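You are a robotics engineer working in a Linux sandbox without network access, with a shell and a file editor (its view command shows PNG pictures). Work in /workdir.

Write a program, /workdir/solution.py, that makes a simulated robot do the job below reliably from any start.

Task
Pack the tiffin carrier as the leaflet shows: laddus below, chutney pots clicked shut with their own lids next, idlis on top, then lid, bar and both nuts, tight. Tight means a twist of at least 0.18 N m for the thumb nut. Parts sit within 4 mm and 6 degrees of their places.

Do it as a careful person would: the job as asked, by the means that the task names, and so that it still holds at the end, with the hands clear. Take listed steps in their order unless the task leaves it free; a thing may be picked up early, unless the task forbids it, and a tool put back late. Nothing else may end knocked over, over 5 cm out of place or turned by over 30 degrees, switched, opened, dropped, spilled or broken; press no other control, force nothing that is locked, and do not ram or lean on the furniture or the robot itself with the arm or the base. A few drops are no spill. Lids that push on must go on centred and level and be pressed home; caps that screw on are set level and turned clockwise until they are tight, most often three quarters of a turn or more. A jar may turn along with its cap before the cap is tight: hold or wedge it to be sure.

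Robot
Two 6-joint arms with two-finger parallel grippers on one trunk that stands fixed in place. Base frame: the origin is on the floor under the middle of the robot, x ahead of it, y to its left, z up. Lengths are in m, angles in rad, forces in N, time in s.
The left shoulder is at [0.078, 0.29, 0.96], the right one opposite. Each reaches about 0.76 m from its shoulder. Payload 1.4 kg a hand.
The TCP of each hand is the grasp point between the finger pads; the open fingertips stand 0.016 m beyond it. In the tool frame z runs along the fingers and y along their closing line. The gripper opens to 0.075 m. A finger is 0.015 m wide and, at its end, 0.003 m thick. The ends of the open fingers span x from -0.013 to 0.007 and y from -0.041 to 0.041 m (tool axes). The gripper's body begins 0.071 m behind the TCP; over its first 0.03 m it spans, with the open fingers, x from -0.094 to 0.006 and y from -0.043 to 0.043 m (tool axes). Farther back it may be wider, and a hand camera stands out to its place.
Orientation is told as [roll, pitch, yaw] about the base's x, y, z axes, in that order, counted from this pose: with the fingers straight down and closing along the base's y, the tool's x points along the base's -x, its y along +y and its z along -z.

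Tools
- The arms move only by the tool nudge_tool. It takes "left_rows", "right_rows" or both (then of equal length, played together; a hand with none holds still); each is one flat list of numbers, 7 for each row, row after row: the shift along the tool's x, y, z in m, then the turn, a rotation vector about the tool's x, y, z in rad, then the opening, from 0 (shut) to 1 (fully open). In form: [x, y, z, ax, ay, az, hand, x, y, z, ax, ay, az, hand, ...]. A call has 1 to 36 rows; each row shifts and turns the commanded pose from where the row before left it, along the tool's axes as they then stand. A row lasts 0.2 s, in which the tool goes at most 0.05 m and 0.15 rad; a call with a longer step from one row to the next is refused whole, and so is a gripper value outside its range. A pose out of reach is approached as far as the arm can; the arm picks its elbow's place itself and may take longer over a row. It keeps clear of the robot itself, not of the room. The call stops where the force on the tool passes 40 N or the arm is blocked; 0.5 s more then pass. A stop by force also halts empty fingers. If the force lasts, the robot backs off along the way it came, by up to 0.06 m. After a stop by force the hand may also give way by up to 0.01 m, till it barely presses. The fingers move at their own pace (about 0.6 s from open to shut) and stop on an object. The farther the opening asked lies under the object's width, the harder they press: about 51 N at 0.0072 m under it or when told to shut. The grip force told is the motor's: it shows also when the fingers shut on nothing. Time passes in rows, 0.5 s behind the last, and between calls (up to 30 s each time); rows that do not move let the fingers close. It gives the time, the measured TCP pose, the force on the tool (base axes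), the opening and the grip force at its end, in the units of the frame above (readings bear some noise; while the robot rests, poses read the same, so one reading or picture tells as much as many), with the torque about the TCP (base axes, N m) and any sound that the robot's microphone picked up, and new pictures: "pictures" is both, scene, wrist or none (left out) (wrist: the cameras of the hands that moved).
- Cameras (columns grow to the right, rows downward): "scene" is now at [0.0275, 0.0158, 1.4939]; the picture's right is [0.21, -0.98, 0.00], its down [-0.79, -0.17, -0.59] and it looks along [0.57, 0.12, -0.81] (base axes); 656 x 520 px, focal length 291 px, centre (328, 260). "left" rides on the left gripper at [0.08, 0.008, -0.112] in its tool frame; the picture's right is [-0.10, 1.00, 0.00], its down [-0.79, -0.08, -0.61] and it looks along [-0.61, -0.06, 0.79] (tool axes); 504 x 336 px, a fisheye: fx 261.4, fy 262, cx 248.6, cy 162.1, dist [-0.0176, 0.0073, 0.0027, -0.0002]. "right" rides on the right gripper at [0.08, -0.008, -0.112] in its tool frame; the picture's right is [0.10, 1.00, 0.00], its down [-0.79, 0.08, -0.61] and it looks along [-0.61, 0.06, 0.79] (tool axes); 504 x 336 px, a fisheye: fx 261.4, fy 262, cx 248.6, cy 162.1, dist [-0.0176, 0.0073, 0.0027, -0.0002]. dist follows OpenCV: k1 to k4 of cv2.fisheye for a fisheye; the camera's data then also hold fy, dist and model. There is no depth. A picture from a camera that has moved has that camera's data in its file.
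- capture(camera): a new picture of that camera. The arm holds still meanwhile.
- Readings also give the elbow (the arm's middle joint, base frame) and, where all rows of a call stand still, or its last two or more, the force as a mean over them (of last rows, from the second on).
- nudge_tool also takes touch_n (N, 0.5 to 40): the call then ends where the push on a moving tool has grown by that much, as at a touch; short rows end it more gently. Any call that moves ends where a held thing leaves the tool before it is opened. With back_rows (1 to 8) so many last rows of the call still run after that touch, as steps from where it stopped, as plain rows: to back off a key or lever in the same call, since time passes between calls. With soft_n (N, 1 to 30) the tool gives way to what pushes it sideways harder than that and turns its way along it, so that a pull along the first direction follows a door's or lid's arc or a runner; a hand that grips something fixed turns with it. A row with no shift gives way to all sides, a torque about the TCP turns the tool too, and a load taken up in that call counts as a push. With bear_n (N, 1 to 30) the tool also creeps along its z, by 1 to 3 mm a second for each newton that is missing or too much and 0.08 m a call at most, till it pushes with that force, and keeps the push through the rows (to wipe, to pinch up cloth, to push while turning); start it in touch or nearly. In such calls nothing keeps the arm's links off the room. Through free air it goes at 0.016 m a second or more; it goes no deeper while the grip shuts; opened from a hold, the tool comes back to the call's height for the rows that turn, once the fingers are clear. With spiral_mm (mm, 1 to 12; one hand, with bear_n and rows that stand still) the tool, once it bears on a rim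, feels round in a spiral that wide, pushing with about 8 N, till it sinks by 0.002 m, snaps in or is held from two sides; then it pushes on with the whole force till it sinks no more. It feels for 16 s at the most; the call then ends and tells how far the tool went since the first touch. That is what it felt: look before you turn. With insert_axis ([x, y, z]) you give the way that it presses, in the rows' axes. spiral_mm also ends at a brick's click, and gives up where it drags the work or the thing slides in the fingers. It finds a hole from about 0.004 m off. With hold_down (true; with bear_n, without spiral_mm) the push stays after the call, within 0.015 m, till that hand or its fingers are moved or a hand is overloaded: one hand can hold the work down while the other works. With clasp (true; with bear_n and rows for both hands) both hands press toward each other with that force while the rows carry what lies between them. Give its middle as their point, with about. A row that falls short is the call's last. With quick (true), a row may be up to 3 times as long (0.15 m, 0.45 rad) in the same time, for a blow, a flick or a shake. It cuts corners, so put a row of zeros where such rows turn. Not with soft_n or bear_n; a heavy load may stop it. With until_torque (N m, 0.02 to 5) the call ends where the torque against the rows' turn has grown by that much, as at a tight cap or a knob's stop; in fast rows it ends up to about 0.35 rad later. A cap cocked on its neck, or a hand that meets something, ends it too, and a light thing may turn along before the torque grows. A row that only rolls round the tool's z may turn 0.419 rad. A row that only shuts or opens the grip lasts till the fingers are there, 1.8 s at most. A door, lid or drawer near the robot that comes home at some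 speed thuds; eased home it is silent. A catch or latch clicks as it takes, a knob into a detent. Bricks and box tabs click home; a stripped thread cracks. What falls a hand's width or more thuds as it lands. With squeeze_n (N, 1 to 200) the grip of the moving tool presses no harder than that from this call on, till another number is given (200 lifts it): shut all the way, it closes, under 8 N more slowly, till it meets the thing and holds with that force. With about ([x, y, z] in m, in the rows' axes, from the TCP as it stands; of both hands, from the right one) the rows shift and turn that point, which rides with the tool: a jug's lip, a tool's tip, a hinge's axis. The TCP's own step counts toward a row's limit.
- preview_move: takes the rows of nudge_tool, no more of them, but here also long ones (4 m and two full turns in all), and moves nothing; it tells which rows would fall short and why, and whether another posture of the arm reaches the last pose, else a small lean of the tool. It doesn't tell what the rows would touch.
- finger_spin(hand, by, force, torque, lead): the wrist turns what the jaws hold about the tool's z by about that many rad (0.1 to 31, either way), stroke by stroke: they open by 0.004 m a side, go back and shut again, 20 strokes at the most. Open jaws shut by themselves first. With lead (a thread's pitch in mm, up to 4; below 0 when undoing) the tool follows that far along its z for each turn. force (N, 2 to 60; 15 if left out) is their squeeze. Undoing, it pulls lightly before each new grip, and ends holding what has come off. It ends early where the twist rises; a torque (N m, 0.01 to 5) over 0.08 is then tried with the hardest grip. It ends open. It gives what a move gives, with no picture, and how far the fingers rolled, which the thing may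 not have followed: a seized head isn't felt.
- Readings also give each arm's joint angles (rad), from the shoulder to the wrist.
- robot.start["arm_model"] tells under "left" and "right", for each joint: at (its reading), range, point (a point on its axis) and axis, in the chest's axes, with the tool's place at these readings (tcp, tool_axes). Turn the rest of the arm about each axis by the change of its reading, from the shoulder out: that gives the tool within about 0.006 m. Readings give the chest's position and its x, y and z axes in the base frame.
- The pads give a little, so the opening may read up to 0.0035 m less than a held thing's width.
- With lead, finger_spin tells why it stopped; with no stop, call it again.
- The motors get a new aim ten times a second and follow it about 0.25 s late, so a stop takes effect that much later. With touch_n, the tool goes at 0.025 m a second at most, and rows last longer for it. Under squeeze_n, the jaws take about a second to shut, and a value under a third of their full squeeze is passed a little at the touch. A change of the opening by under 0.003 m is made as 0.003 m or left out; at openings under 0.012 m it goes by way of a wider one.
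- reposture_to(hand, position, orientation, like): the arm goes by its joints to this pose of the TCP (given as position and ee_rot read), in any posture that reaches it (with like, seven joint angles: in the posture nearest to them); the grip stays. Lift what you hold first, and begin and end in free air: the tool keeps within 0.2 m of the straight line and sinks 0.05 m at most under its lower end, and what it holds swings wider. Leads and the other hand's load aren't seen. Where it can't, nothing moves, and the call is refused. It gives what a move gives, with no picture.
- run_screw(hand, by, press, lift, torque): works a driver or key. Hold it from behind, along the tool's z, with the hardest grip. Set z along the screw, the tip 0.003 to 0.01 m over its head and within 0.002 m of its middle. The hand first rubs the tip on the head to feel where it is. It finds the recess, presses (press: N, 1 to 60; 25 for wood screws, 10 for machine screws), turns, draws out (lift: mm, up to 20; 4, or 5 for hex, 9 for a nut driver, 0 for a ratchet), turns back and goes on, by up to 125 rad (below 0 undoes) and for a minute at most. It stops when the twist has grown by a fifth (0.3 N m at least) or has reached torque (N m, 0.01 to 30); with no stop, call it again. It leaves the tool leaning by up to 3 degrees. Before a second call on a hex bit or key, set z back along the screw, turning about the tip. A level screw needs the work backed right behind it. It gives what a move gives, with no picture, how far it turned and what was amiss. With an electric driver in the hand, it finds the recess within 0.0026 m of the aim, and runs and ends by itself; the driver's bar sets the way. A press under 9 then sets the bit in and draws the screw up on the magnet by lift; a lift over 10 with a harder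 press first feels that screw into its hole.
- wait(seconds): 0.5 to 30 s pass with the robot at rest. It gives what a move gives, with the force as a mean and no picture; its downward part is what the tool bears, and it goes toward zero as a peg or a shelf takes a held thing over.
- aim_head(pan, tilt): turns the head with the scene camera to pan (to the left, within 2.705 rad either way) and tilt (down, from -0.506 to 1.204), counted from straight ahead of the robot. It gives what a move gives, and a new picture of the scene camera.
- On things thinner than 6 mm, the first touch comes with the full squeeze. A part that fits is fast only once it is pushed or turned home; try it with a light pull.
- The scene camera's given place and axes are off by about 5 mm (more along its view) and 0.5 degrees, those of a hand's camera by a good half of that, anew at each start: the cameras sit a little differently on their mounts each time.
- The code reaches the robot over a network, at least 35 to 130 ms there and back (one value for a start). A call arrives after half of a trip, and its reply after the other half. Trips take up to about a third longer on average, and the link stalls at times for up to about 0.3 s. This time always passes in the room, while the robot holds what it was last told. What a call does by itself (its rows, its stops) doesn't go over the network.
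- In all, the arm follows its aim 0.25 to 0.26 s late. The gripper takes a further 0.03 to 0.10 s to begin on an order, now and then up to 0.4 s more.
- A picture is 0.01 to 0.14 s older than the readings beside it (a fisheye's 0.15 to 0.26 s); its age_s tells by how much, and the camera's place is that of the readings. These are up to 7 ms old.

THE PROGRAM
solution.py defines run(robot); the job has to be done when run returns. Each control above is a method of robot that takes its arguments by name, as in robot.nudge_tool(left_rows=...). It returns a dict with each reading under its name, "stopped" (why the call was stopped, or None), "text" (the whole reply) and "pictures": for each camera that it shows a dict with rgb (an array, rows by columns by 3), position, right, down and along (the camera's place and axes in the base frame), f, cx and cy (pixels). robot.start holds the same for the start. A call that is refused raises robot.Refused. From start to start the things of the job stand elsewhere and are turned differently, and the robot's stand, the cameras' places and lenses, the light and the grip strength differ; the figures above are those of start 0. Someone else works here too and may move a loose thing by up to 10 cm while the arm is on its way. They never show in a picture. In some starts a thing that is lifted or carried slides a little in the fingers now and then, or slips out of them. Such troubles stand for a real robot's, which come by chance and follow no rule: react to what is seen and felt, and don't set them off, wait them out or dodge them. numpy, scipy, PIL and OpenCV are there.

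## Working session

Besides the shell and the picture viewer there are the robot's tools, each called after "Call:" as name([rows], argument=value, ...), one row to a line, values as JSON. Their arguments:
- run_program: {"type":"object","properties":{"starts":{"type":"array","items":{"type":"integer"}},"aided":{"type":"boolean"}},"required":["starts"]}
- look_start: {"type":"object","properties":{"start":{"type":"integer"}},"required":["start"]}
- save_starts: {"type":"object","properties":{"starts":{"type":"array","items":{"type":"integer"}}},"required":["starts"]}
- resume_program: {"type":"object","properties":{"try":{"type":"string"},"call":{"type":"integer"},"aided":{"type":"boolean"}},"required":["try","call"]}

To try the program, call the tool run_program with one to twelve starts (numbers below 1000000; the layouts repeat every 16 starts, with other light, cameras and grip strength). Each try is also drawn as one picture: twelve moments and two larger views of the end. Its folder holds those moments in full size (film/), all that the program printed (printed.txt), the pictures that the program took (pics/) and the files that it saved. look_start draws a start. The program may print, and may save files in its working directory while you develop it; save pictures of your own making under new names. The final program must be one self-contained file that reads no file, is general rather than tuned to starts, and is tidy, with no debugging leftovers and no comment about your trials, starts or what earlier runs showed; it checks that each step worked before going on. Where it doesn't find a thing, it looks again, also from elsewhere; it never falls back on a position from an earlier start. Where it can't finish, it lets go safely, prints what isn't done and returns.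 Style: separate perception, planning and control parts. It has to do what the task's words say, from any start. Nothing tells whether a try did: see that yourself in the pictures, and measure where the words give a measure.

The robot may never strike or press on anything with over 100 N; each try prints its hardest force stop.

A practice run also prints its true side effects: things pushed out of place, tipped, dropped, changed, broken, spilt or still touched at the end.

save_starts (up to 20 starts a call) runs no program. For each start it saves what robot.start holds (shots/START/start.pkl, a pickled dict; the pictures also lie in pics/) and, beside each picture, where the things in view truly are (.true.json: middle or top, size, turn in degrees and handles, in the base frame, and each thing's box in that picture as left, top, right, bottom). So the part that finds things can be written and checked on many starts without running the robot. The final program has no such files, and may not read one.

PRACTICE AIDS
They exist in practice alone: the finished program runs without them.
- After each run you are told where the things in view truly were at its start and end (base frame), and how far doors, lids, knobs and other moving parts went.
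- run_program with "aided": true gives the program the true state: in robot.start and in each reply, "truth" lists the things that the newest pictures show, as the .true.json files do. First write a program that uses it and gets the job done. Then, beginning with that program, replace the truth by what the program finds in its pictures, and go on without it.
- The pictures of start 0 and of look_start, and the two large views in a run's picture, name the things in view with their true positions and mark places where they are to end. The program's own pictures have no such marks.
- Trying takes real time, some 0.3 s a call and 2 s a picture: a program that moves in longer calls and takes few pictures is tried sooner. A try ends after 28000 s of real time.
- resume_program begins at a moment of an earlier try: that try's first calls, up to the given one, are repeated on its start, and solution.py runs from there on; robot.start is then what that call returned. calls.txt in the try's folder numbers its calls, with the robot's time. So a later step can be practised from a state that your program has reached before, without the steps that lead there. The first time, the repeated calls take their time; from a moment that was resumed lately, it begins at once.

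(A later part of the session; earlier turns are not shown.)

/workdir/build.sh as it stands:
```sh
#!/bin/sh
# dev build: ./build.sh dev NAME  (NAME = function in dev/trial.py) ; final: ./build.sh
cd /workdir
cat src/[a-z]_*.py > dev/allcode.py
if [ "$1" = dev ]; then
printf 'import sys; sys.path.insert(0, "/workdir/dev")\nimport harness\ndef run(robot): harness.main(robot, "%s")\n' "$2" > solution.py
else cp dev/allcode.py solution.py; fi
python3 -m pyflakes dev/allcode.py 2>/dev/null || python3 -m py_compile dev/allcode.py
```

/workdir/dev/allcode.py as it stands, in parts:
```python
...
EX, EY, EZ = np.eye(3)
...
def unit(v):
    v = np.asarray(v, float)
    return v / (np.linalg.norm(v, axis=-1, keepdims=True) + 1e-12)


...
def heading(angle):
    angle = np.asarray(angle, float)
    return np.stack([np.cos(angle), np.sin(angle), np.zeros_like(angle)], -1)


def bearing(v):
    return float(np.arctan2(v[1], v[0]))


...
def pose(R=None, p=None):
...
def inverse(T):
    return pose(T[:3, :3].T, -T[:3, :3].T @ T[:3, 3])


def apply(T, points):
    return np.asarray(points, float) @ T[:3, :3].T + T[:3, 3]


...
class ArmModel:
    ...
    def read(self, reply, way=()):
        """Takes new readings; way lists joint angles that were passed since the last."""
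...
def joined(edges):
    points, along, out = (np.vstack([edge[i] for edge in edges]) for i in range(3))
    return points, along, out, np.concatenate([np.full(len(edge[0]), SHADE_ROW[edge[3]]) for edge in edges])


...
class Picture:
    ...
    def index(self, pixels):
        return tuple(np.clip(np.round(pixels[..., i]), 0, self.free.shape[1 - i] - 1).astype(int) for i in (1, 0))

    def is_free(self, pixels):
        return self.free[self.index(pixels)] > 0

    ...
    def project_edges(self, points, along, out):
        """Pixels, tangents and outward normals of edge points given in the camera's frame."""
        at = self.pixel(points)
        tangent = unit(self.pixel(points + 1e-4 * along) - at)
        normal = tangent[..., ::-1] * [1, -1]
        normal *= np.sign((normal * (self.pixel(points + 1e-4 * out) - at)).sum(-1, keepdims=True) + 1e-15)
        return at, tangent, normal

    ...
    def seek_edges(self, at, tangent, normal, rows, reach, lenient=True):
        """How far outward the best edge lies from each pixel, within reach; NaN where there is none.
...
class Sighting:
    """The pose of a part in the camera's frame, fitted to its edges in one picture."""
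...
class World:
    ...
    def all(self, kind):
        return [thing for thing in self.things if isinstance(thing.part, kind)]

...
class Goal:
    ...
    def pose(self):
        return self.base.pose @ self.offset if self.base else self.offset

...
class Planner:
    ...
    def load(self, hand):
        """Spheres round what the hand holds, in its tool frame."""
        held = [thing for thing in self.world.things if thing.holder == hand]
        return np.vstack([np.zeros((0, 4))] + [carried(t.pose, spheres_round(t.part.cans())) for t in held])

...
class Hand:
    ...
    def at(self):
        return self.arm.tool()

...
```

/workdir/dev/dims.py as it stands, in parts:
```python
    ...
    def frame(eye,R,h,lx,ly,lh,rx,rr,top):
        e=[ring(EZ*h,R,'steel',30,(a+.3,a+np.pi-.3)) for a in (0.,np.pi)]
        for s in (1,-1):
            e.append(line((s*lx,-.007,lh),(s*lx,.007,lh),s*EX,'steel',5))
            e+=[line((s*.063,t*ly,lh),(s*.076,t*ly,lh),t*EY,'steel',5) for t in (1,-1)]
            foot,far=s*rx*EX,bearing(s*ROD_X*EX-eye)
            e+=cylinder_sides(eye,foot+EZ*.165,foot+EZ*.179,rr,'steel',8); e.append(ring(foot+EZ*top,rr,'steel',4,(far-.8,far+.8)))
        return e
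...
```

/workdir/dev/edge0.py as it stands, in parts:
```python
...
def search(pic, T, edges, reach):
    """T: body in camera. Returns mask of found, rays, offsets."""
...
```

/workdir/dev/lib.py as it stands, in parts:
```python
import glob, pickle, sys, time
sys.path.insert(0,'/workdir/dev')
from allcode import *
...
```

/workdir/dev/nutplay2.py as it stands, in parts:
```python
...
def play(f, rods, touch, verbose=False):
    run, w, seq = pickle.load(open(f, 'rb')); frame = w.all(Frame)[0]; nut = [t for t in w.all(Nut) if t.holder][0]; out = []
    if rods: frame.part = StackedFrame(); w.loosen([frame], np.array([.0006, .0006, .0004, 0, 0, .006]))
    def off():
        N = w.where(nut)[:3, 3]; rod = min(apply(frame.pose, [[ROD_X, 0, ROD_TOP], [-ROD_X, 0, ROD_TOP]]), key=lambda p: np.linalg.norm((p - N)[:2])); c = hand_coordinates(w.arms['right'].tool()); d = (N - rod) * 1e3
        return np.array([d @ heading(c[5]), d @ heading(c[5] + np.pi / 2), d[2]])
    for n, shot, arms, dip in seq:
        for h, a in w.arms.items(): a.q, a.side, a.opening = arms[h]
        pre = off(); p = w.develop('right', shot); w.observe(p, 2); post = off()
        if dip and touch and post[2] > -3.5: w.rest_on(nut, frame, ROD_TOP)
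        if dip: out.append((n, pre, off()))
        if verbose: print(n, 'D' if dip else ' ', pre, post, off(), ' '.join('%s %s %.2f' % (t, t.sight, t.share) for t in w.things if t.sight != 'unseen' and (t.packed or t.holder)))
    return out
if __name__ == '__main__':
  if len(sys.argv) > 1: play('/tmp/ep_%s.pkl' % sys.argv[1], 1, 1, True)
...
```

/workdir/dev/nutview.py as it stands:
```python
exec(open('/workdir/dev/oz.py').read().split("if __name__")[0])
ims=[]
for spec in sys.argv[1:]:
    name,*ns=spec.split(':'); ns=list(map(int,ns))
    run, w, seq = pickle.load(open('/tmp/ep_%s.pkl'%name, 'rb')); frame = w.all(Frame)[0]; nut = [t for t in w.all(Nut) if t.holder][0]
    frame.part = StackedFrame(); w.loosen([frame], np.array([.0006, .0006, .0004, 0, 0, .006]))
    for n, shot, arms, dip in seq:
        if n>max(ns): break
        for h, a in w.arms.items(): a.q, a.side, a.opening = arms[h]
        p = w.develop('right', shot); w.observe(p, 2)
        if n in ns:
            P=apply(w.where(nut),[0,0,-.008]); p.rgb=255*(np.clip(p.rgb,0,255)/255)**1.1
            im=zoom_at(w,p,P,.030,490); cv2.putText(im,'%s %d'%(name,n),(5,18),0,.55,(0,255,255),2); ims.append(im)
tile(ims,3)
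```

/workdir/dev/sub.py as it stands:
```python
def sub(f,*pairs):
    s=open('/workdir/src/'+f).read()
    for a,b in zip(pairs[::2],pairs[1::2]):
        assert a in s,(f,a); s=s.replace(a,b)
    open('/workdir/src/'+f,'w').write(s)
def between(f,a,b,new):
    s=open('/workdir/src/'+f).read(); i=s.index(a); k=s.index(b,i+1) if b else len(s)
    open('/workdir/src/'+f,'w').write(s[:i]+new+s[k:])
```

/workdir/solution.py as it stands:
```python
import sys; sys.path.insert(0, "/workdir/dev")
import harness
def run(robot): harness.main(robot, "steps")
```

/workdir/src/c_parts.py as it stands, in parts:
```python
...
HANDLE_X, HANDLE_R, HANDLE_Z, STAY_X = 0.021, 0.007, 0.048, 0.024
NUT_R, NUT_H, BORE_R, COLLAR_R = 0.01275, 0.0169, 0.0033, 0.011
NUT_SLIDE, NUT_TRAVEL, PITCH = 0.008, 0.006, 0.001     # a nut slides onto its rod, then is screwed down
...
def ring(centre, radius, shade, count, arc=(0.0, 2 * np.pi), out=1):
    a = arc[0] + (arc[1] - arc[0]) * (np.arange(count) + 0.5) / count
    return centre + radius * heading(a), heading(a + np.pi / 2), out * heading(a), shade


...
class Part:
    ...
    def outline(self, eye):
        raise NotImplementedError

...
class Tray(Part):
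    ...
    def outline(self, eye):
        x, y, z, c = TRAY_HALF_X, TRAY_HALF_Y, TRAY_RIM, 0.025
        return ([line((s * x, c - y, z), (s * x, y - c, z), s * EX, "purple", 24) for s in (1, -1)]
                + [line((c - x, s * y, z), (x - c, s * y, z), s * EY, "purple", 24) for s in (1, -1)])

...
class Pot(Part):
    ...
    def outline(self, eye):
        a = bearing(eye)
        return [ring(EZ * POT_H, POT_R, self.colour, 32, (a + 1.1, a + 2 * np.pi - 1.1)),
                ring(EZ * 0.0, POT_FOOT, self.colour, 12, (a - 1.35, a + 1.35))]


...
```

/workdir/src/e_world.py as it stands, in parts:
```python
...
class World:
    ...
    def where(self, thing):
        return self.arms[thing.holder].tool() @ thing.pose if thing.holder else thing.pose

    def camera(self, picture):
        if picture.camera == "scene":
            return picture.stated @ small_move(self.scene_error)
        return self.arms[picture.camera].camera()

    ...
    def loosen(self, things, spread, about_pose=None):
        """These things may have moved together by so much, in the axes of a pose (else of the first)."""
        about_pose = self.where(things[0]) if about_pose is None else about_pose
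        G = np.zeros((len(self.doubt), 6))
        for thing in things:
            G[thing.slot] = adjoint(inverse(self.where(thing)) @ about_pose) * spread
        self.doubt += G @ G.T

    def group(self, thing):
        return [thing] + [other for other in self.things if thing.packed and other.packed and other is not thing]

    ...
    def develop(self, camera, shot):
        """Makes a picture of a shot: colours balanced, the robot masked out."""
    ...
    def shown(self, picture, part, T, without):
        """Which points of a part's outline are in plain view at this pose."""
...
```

```bash
cd /workdir && python3 - <<'EOF'
import sys; sys.path.insert(0,'/workdir/dev')
from sub import *
sub('c_parts.py', 'NUT_R, NUT_H, BORE_R, COLLAR_R = 0.01275, 0.0169, 0.0033, 0.011', 'NUT_R, NUT_H, BORE_R, COLLAR_R, COLLAR_H = 0.01275, 0.018, 0.0033, 0.009, 0.005',
'''        a = bearing(eye)
        return [ring(EZ * NUT_H, NUT_R, "steel", 22, (a + 1.3, a + 2 * np.pi - 1.3)),
                ring(EZ * NUT_H, BORE_R, "dark", 10), ring(EZ * 0.0, COLLAR_R, "dark", 8, (a - 0.6, a + 0.6))]
''', '''        a, across = bearing(eye), np.linspace(-0.9, 0.9, 18) * NUT_R
        depths = [np.sqrt(np.maximum(r ** 2 - across ** 2, 0)) for r in (NUT_R, COLLAR_R)]
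        collar = (depths[1] > 0.003) & (depths[0] - depths[1] < COLLAR_H * np.hypot(*eye[:2]) / eye[2])
        r, z = np.where(collar, [[COLLAR_R], [0.0]], [[NUT_R], [COLLAR_H]])[..., None]
        out = heading(a + np.arcsin(across / r[:, 0]))
        return [ring(EZ * NUT_H, NUT_R, "steel", 18, (a + 1.9, a + 2 * np.pi - 1.9)), ring(EZ * NUT_H, BORE_R, "dark", 10),
                (r * out + z * EZ, np.cross(EZ, out), out, "dark")]
''')
EOF
./build.sh dev steps
cat > /tmp/nutfit.py <<'EOF'
exec(open('/workdir/dev/lib.py').read())
from scipy.optimize import least_squares
data=[]
for f in sorted(glob.glob('/tmp/ep_*')):
    run, w, seq = pickle.load(open(f, 'rb')); nut = [t for t in w.all(Nut) if t.holder][0]; k=0
    for n, shot, arms, dip in seq[:8]:
        for h, a in w.arms.items(): a.q, a.side, a.opening = arms[h]
        if w.where(nut)[2,3]<.931 or k>2: continue
        p = w.develop('right', shot); C=w.camera(p); T=inverse(C)@w.where(nut)@pose(p=[0,0,-.001]); sh=w.shown(p,nut.part,w.where(nut),[nut]); k+=1
        s=Sighting(p,nut.part,T,np.diag(np.array([.002,.002,.002,.02,.02,0])**2),sh)
        if s.share<.7: continue
        T=s.pose; E=nut.part.outline(inverse(T)[:3,3]); X,D,O,rows=(a[sh] for a in joined(E)); at,ta,no=p.project_edges(apply(T,X),D@T[:3,:3].T,O@T[:3,:3].T); off=p.seek_edges(at,ta,no,rows,2.0)
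        ok=p.is_free(at)&~np.isnan(off); ray=p.ray(at[ok]+off[ok,None]*no[ok])@T[:3,:3]; X=X[ok]; gi=np.where(X[:,2]>.017,np.where(np.hypot(*X[:,:2].T)>.01,0,1),np.where(X[:,2]>.001,2,3))
        o=inverse(T)[:3,3]*1e3; data.append((o,ray,gi)); print(f[8:-4],n,'%.2f'%s.share,'view %.0f'%np.degrees(np.arctan2(np.hypot(*o[:2]),o[2])),'dist %.0f'%np.linalg.norm(o),[round(float(np.mean(off[ok][gi==g])),2) if (gi==g).any() else None for g in range(4)])
def f(x):
    Z=np.array([18,18,x[0],0]); Rr=np.array([x[1],x[2],x[1],x[3]]); out=[]
    for i,(o,ray,gi) in enumerate(data):
        d=x[4+3*i:7+3*i]; o=o+d; z,r=Z[gi],Rr[gi]; t=(z-o[2])/ray[:,2]; h=o[:2]+t[:,None]*ray[:,:2]; n=unit(h); e=np.linalg.norm(h,axis=1)-r
        out+= [e*np.abs(ray[:,2])/np.sqrt(ray[:,2]**2+(n*ray[:,:2]).sum(1)**2)*262/t, d*.2]
    return np.concatenate(out)
s=least_squares(f,np.r_[5,12.75,3.3,9,np.zeros(3*len(data))],loss='cauchy',f_scale=.5); print(s.x[:4],np.median(np.abs(s.fun)))
EOF
OMP_NUM_THREADS=1 python3 /tmp/nutfit.py | tail -45
```

```text
022_start2_0 534 0.98 view 57 dist 157 [-0.07, -0.11, 0.07, -0.01]
022_start2_1 646 0.78 view 57 dist 157 [0.08, -0.09, -0.03, 0.11]
022_start3_1 644 0.93 view 51 dist 153 [-0.05, -0.12, -0.05, -0.0]
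022_start5_0 587 0.74 view 57 dist 160 [0.11, -0.25, -0.29, 0.26]
022_start5_1 680 0.83 view 56 dist 160 [0.11, -0.23, 0.07, 0.01]
022_start7_0 517 0.70 view 48 dist 155 [0.29, -0.1, 0.08, 0.14]
022_start8_0 675 0.85 view 51 dist 149 [0.23, -0.19, -0.05, 0.0]
022_start8_1 801 1.00 view 51 dist 149 [-0.09, -0.15, -0.03, -0.03]
023_start0_0 690 1.00 view 63 dist 154 [-0.06, -0.06, -0.06, -0.01]
023_start0_0 696 0.88 view 63 dist 155 [0.08, 0.24, 0.06, 0.18]
023_start0_0 698 0.98 view 63 dist 154 [-0.02, -0.16, -0.14, -0.02]
023_start0_1 992 0.93 view 64 dist 153 [0.03, 0.2, 0.15, 0.1]
023_start0_1 996 0.90 view 64 dist 153 [0.06, 0.24, 0.18, 0.1]
023_start0_1 998 0.95 view 63 dist 153 [0.04, -0.05, 0.05, 0.04]
023_start1_0 504 0.80 view 51 dist 157 [-0.01, 0.07, 0.11, 0.0]
023_start1_0 506 0.70 view 51 dist 157 [-0.09, 0.01, -0.01, -0.0]
023_start1_1 744 0.90 view 51 dist 155 [-0.17, -0.39, -0.51, 0.07]
023_start1_1 747 0.95 view 51 dist 156 [-0.15, -0.24, -0.15, -0.09]
023_start1_1 749 0.95 view 51 dist 155 [-0.16, -0.35, -0.3, 0.15]
023_start4_0 525 1.00 view 53 dist 154 [-0.1, -0.16, -0.16, 0.03]
023_start4_0 527 0.88 view 53 dist 155 [-0.01, -0.14, -0.33, 0.34]
023_start4_0 529 1.00 view 53 dist 154 [-0.06, -0.07, -0.18, 0.09]
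023_start4_1 684 0.95 view 53 dist 155 [-0.05, -0.18, -0.26, 0.01]
023_start4_1 686 0.73 view 53 dist 155 [0.12, None, 0.03, 0.12]
023_start4_1 688 0.88 view 53 dist 154 [-0.03, -0.15, 0.75, 0.51]
023_start6_0 575 0.98 view 61 dist 154 [-0.09, -0.11, 0.0, -0.03]
023_start6_0 577 0.90 view 61 dist 154 [-0.06, -0.16, -0.4, 0.02]
023_start6_0 579 0.98 view 61 dist 154 [-0.08, -0.09, -0.04, -0.01]
023_start6_1 744 0.79 view 61 dist 153 [0.43, -0.22, 0.02, -0.02]
023_start6_1 747 0.90 view 63 dist 154 [-0.08, 0.12, 0.03, 0.06]
023_start6_1 749 0.74 view 60 dist 152 [0.45, -0.33, -0.07, 0.04]
023_start7_0 536 1.00 view 52 dist 152 [-0.14, -0.23, -0.11, -0.03]
023_start7_0 540 1.00 view 52 dist 152 [-0.14, -0.21, -0.11, -0.03]
023_start7_1 797 1.00 view 53 dist 153 [-0.15, -0.27, -0.28, -0.04]
023_start7_1 800 0.98 view 53 dist 154 [-0.14, -0.18, -0.09, -0.07]
023_start7_1 802 1.00 view 53 dist 153 [-0.16, -0.28, -0.24, -0.07]
023_start9_0 485 0.95 view 51 dist 149 [-0.01, 0.03, 0.14, 0.41]
023_start9_0 487 1.00 view 51 dist 149 [-0.03, -0.11, 0.04, 0.0]
023_start9_0 489 1.00 view 52 dist 149 [-0.02, 0.06, 0.15, 0.07]
023_start9_1 862 0.80 view 52 dist 149 [-0.19, -0.08, 0.05, 0.0]
023_start9_1 866 0.78 view 52 dist 149 [-0.17, -0.13, -0.02, 0.01]
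[ 4.82 12.58  3.16  9.02] 0.11178475214801621
```

```bash
cd /workdir && sed -i 's/NUT_R, NUT_H, BORE_R, COLLAR_R, COLLAR_H = 0.01275, 0.018, 0.0033, 0.009, 0.005/NUT_R, NUT_H, BORE_R, COLLAR_R, COLLAR_H = 0.01265, 0.018, 0.0032, 0.009, 0.0049/' src/c_parts.py && ./build.sh dev steps && python3 - <<'EOF'
s=open('/workdir/dev/nutplay2.py').read()
s=s.replace("    if rods: frame.part","    nut.pose = nut.pose @ pose(p=[0, 0, -.0011]); w.loosen([nut], np.array([.001, .001, .001, .01, .01, 0]))\n    if rods: frame.part")
s=s[:s.index("  else:\n    for f")]+'''  else:
    import multiprocessing
    for line in multiprocessing.Pool(2).imap(one, [f for f in sorted(glob.glob('/tmp/ep_*')) if '022_start7' not in f]):
        if line: print(line)
'''
s=s.replace("if __name__ ==", '''def one(f):
    res = [play(f, *k) for k in ((0, 1), (1, 0), (1, 1))]
    if res[0][-1][2][2] > -4: return
    return f[8:-4] + ' n %2d ' % len(res[0]) + ' | '.join('%5.1f %5.1f %5.1f' % tuple(r[-1][1]) for r in res) + '  near misses %s' % [int(sum(np.hypot(*x[2][:2]) < .6 for x in r[:-1])) for r in res] + ' first z %.1f' % res[1][0][2][2]
if __name__ ==''')
open('/workdir/dev/nutplay2.py','w').write(s)
EOF
export OMP_NUM_THREADS=1 OPENBLAS_NUM_THREADS=1; time python3 dev/nutplay2.py
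```

```text
022_start2_0 n  1  -0.6   0.6  -8.6 |  -0.8   0.4  -8.3 |  -0.8   0.4  -8.3  near misses [0, 0, 0] first z -8.2
022_start2_1 n  1  -1.1   0.6  -7.5 |  -1.1   0.3  -7.5 |  -1.1   0.3  -7.5  near misses [0, 0, 0] first z -7.3
022_start3_0 n  3  -1.0  -0.6  -7.4 |  -0.6   0.1  -7.9 |  -0.9   0.0  -7.4  near misses [0, 0, 0] first z -0.8
022_start3_1 n  1  -0.9  -1.0  -8.4 |  -1.0  -0.2  -8.4 |  -1.0  -0.2  -8.4  near misses [0, 0, 0] first z -8.3
022_start5_0 n  1  -1.5   0.2  -5.2 |  -1.2   0.5  -5.0 |  -1.2   0.5  -5.0  near misses [0, 0, 0] first z -5.0
022_start5_1 n  6  -1.3  -0.8  -7.8 |  -0.5  -0.7  -8.6 |  -0.6  -0.7  -7.6  near misses [0, 0, 0] first z -4.5
022_start8_0 n  2  -1.8  -0.7  -7.1 |  -0.8   0.1  -8.1 |  -1.4   0.0  -6.9  near misses [0, 0, 0] first z -1.4
022_start8_1 n 16  -4.5   0.2  -6.9 |  -3.5  -1.3  -7.9 |  -3.6  -1.7  -6.7  near misses [1, 0, 0] first z -0.2
023_start0_0 n  5  -0.2   1.6  -8.5 |   0.4   1.5  -8.5 |   0.5   1.5  -8.6  near misses [0, 0, 0] first z 0.3
023_start0_1 n  5  10.8   9.8  -4.6 |   2.6   5.6  -4.1 |   5.5   7.3  -5.0  near misses [0, 0, 0] first z 2.3
023_start1_0 n 14   1.2  -1.2  -8.2 |   1.4  -0.5  -8.1 |   1.5  -0.5  -8.2  near misses [1, 1, 1] first z -0.5
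023_start1_1 n 18  -3.8   2.0  -7.2 |  -4.2   1.4  -6.5 |  -4.1   1.4  -7.3  near misses [2, 0, 0] first z 1.3
023_start4_0 n  2  -0.8  -1.0  -6.4 |  -1.0  -0.6  -6.2 |  -1.0  -0.6  -6.3  near misses [0, 0, 0] first z 0.0
023_start4_1 n  1  -6.2  -5.0  -6.6 |  -7.8  -5.4  -6.1 |  -7.8  -5.4  -6.1  near misses [0, 0, 0] first z -6.1
023_start6_0 n  3  -0.3  -1.7  -8.4 |  -0.1  -1.5  -7.7 |   0.5  -1.4  -8.3  near misses [0, 0, 0] first z 1.0
023_start6_2 n  6  -3.1  -1.0  -8.5 |  -2.8  -1.0  -8.7 |  -3.1  -1.0  -8.5  near misses [0, 0, 0] first z 0.8
023_start7_0 n 14   1.1  -0.4  -8.4 |   1.4  -0.5  -8.5 |   1.3  -0.5  -8.4  near misses [3, 2, 2] first z -0.5
023_start7_1 n  1  -2.3  -5.3  -7.6 |  -1.6  -6.1  -7.7 |  -1.6  -6.1  -7.7  near misses [0, 0, 0] first z -7.4
023_start9_1 n  2   1.0   0.9 -11.4 |  -1.5   0.7  -8.0 |   0.7   0.8 -11.6  near misses [0, 0, 1] first z 3.9
real	1m50.651s
user	3m17.346s
sys	0m1.191s
```

```bash
cd /workdir && export OMP_NUM_THREADS=1 OPENBLAS_NUM_THREADS=1; (python3 dev/nutplay2.py 022_start5_1; python3 dev/nutplay2.py 022_start8_0; python3 dev/nutplay2.py 022_start3_0) | cut -c1-170 > /tmp/a.txt & python3 dev/nutplay2.py 022_start8_1 | cut -c1-170 > /tmp/b.txt; wait; cat /tmp/a.txt /tmp/b.txt
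```

```text
680   [-3.07 -1.37 15.77] [-2.64 -1.9  15.94] [-2.64 -1.9  15.94] frame missed 0.00 bar seen 0.67 nut seen 0.81 lid seen 0.74
683   [-0.3   0.83  2.34] [-1.27  1.04  1.8 ] [-1.27  1.04  1.8 ] bar seen 0.63 nut seen 0.95 lid seen 0.78
690 D [-1.08  0.32 -4.44] [-0.79 -0.06 -4.48] [-0.79 -0.06 -4.48] bar seen 0.52 nut seen 0.90 divided tin seen 1.00 lid seen 0.75
693   [-1.06  0.48  3.43] [-1.09  0.5   3.4 ] [-1.09  0.5   3.4 ] bar seen 0.71 nut seen 0.81 lid seen 0.79
697 D [-0.86  0.13 -2.32] [-0.9   0.22 -2.15] [-1.79  0.1  -0.25] nut seen 0.93 divided tin seen 1.00 lid seen 0.67
700   [-0.64  2.56  6.49] [-0.9   2.79  6.16] [-0.9   2.79  6.16] bar seen 0.66 nut seen 0.88 lid seen 0.78
706 D [-0.98  0.75 -0.11] [-0.92  0.52 -0.04] [-0.93  0.52 -0.01] bar seen 0.61 nut seen 0.98 lid seen 0.71
709   [-2.28  0.8   3.47] [-2.31  0.87  3.37] [-2.31  0.87  3.37] bar seen 0.63 nut seen 0.95 lid seen 0.75
714 D [-3.55  1.4   0.96] [-3.48  1.57  1.07] [-3.25  1.61  0.5 ] bar seen 0.56 nut seen 0.93 divided tin seen 0.93 lid seen 0.73
717   [-3.46 -1.2   3.55] [-3.46 -1.02  3.43] [-3.46 -1.02  3.43] bar seen 0.56 nut seen 0.98 divided tin seen 0.93 lid seen 0.75
720 D [-3.31 -1.07  0.34] [-3.25 -1.32  0.53] [-3.14 -1.32  0.25] nut seen 0.95 divided tin seen 0.93 lid seen 0.69
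723   [-0.   -0.9   3.14] [ 0.22 -0.92  3.31] [ 0.22 -0.92  3.31] bar seen 0.52 nut seen 0.88 lid seen 0.78
726 D [-0.65 -0.73 -7.62] [-0.98 -0.78 -7.84] [-0.98 -0.78 -7.84] nut seen 0.79 divided tin seen 0.97 lid seen 0.75
675   [-0.28 -0.82 15.17] [-1.63 -1.06 15.87] [-1.63 -1.06 15.87] frame seen 0.83 bar seen 0.70 nut seen 0.85 lid seen 1.00
677   [-1.97  3.78  5.97] [-2.03  4.67  6.07] [-2.03  4.67  6.07] bar seen 0.81 nut seen 0.74 lid seen 1.00
683 D [-1.21  1.04 -1.59] [-1.29  0.63 -1.39] [-1.88  0.61 -0.13] bar seen 0.64 nut seen 0.69 lid seen 0.93
686   [-3.32  1.27  4.83] [-3.38  1.02  4.71] [-3.38  1.02  4.71] bar seen 0.64 nut seen 0.74 lid seen 1.00
690 D [-1.36  0.03 -6.94] [-1.28 -0.21 -7.19] [-1.28 -0.21 -7.19] bar seen 0.71 nut seen 0.51 lid seen 0.96
540   [-1.06 -0.91 17.49] [-2.79 -1.41 17.93] [-2.79 -1.41 17.93] frame seen 0.92 bar seen 0.77 nut seen 0.67 lid seen 0.96
543   [-1.07  1.02  2.97] [-1.3   1.39  3.  ] [-1.3   1.39  3.  ] bar seen 0.88 nut seen 0.67 lid seen 1.00
549 D [-1.37  1.05 -1.18] [-1.31  0.84 -0.84] [-1.71  0.8  -0.07] bar seen 0.81 nut seen 0.64 lid seen 0.97
552   [-2.41  0.65  6.43] [-2.39  0.81  6.44] [-2.39  0.81  6.44] bar seen 0.81 nut seen 0.67 lid seen 1.00
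555 D [-2.4   0.87  0.07] [-2.03  0.74  0.22] [-1.98  0.75  0.07] bar seen 0.81 nut seen 0.67 lid seen 1.00
558   [-1.04 -0.28  6.14] [-1.46 -0.03  5.94] [-1.46 -0.03  5.94] bar seen 0.81 nut seen 0.67 lid seen 1.00
562 D [-0.86  0.03 -7.4 ] [-0.85 -0.21 -7.44] [-0.85 -0.21 -7.44] lid seen 1.00
801   [-1.63 -0.91 14.67] [-6.12 -0.93 15.39] [-6.12 -0.93 15.39] bar seen 0.56 nut seen 0.93 nut seen 1.00 lid seen 0.76
803   [-4.76  0.45  3.76] [-4.89  0.24  3.57] [-4.89  0.24  3.57] bar seen 0.56 nut seen 1.00 lid seen 0.69
809 D [-1.77 -1.   -0.27] [-1.49 -0.98 -0.21] [-1.59 -0.98 -0.02] nut seen 0.95 lid seen 0.69
812   [-2.52  0.49  3.19] [-2.79  0.3   2.96] [-2.79  0.3   2.96] nut seen 1.00 lid seen 0.64
815 D [-2.21 -0.29 -1.02] [-2.11 -0.18 -1.  ] [-2.31 -0.29 -0.37] nut seen 0.98 lid seen 0.65
818   [-0.76 -2.53  5.38] [-1.12 -3.    5.13] [-1.12 -3.    5.13] bar seen 0.55 nut seen 0.95 lid seen 0.62
822 D [-1.29 -2.82  0.24] [-0.93 -2.54  0.23] [-0.88 -2.53  0.1 ] bar seen 0.62 nut seen 0.98 lid seen 0.62
825   [-1.1   1.11  5.11] [-1.02  0.71  5.1 ] [-1.02  0.71  5.1 ] bar seen 0.51 nut seen 0.90 lid seen 0.58
827 D [-1.07  0.82 -0.01] [-0.75  0.93  0.13] [-0.71  0.93  0.06] bar seen 0.59 nut seen 0.98 lid seen 0.67
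830   [-3.86  1.    4.51] [-3.99  1.19  4.3 ] [-3.99  1.19  4.3 ] nut seen 0.98 lid seen 0.70
832 D [-4.14  0.8  -0.96] [-3.94  0.79 -0.84] [-4.11  0.75 -0.38] nut seen 0.88 lid seen 0.68
835   [-4.55 -2.04  5.24] [-4.61 -2.05  4.91] [-4.61 -2.05  4.91] bar seen 0.52 nut seen 0.98 lid seen 0.63
837 D [-4.31 -1.27 -1.31] [-4.27 -1.26 -1.32] [-4.61 -1.44 -0.57] nut seen 0.90 lid seen 0.66
840   [-0.74 -0.49  6.9 ] [-1.12 -0.58  6.57] [-1.12 -0.58  6.57] bar seen 0.55 nut seen 0.93 lid seen 0.59
847 D [0.1  0.11 0.47] [0.47 0.13 0.55] [0.65 0.19 0.23] nut seen 0.98 lid seen 0.65
850   [-2.03  2.56  6.55] [-2.34  2.82  6.2 ] [-2.34  2.82  6.2 ] bar seen 0.65 nut seen 0.90 lid seen 0.64
853 D [-3.91  3.48 -0.06] [-3.34  3.5   0.19] [-3.28  3.5   0.08] bar seen 0.50 nut seen 0.93 lid seen 0.66
856   [-7.35 -1.25  5.89] [-7.18 -0.94  5.72] [-7.18 -0.94  5.72] nut seen 0.98 lid seen 0.65
858 D [-6.86 -0.33  0.12] [-6.68 -0.52  0.19] [-6.63 -0.5   0.08] nut seen 0.90 lid seen 0.64
861   [-3.52 -2.96  5.91] [-3.76 -3.32  5.77] [-3.76 -3.32  5.77] bar seen 0.71 nut seen 0.98 lid seen 0.66
868 D [-3.39 -3.71 -0.19] [-3.34 -3.4  -0.14] [-3.37 -3.41 -0.06] bar seen 0.64 nut seen 0.95 lid seen 0.64
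872   [-3.24  1.04 18.45] [-3.2   1.04 18.39] [-3.2   1.04 18.39] frame missed 0.25 bar seen 0.60 nut missed 0.06 nut seen 0.88 lid seen 0.62
874   [-3.2   0.71  5.  ] [-3.22  0.67  4.87] [-3.22  0.67  4.87] bar seen 0.63 nut seen 1.00 lid seen 0.60
876 D [-3.07  0.86 -0.97] [-2.97  0.65 -0.98] [-3.35  0.54 -0.4 ] bar seen 0.55 nut seen 0.88 lid seen 0.66
879   [-3.24  1.79  5.58] [-3.28  1.78  5.36] [-3.28  1.78  5.36] bar seen 0.65 nut seen 1.00 lid seen 0.63
882 D [-3.94  1.79  0.04] [-3.46  1.78  0.31] [-3.36  1.79  0.14] bar seen 0.59 nut seen 0.93 lid seen 0.68
885   [-2.62 -0.4   6.4 ] [-2.76 -0.24  6.15] [-2.76 -0.24  6.15] bar seen 0.64 nut seen 1.00 lid seen 0.56
889 D [-2.62  0.72 -0.67] [-2.31  0.59 -0.47] [-2.46  0.54 -0.23] bar seen 0.51 nut seen 0.90 lid seen 0.70
892   [-2.49  2.48  4.15] [-2.79  2.92  3.54] [-2.79  2.92  3.54] bar seen 0.57 nut seen 0.98 lid seen 0.63
895 D [-1.96  2.81 -0.06] [-1.31 -0.51  0.2 ] [-1.23 -0.5   0.09] bar seen 0.51 nut seen 0.98 lid seen 0.61
898   [-4.28 -0.04  6.87] [-4.89  1.33  6.89] [-4.89  1.33  6.89] nut seen 1.00 lid seen 0.65
903 D [-4.81  1.33  0.13] [-4.58  1.33  0.27] [-4.46  1.35  0.11] nut seen 0.88 lid seen 0.72
906   [-4.76 -0.73  6.34] [-4.64 -0.88  6.37] [-4.64 -0.88  6.37] nut seen 0.98 lid seen 0.63
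909 D [-3.57 -1.73 -6.67] [-3.39 -1.72 -6.76] [-3.39 -1.72 -6.76] nut seen 0.71 lid seen 0.69
```

```bash
cd /workdir && python3 - <<'EOF'
import re,glob
for f in sorted(glob.glob('runs/02[23]_start*/log.txt')):
    L=open(f).read().split('\n'); step=None; out={}
    for i,l in enumerate(L):
        m=re.search(r'STEP (\d+)',l)
        if m: step=int(m.group(1))
        if step in (5,10,15,20,21) and 'settle' in l and i+2<len(L) and 'move' in L[i+1] and 'look' in L[i+2] and re.search(r'move \w [6-9] ',L[i+1]):
            dq=re.search(r'dq \[(.*?)\]',L[i+1]).group(1).split(); out.setdefault(step,[]).append(dq[1])
    print(f[5:16],out)
EOF
python3 dev/nutview.py 022_start5_1:680 022_start8_1:801:872 023_start1_1:744 023_start4_1:684 023_start9_1:866
```

```text
022_start2/ {5: ['-5.'], 10: ['-6.'], 15: ['0.'], 20: ['-6.', '-4.'], 21: ['-4.']}
022_start3/ {5: ['-3.'], 10: ['-7.'], 15: ['-11.', '4.'], 20: ['-2.'], 21: ['-5.']}
022_start4/ {5: ['-6.'], 10: ['-4.'], 15: ['-4.']}
022_start5/ {5: ['-3.'], 10: ['-3.'], 15: ['-2.'], 20: ['-1.'], 21: ['-2.']}
022_start7/ {5: ['2.'], 10: ['-6.'], 15: ['-5.'], 20: ['-2.'], 21: ['-6.']}
022_start8/ {5: ['5.'], 10: ['-4.'], 15: ['-18.', '-4.'], 20: ['-14.', '-15.', '5.'], 21: ['-7.']}
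023_start0/ {5: ['0.'], 10: ['-2.'], 15: ['-9.', '4.'], 20: ['-4.'], 21: ['2.']}
023_start1/ {5: ['3.'], 10: ['-3.'], 15: ['-6.'], 20: ['-4.'], 21: ['-4.']}
023_start4/ {5: ['3.'], 10: ['-10.', '-11.', '-5.'], 15: ['-2.'], 20: ['-14.', '-0.'], 21: ['4.']}
023_start6/ {5: ['-3.'], 10: ['-6.'], 15: ['-12.', '-15.', '-8.'], 20: ['-3.'], 21: ['-8.']}
023_start7/ {5: ['-2.'], 10: ['1.'], 15: ['-9.', '-5.'], 20: ['-0.'], 21: ['-1.']}
023_start9/ {5: ['0.'], 10: ['-2.'], 15: ['5.'], 20: ['-5.'], 21: ['-5.']}
```

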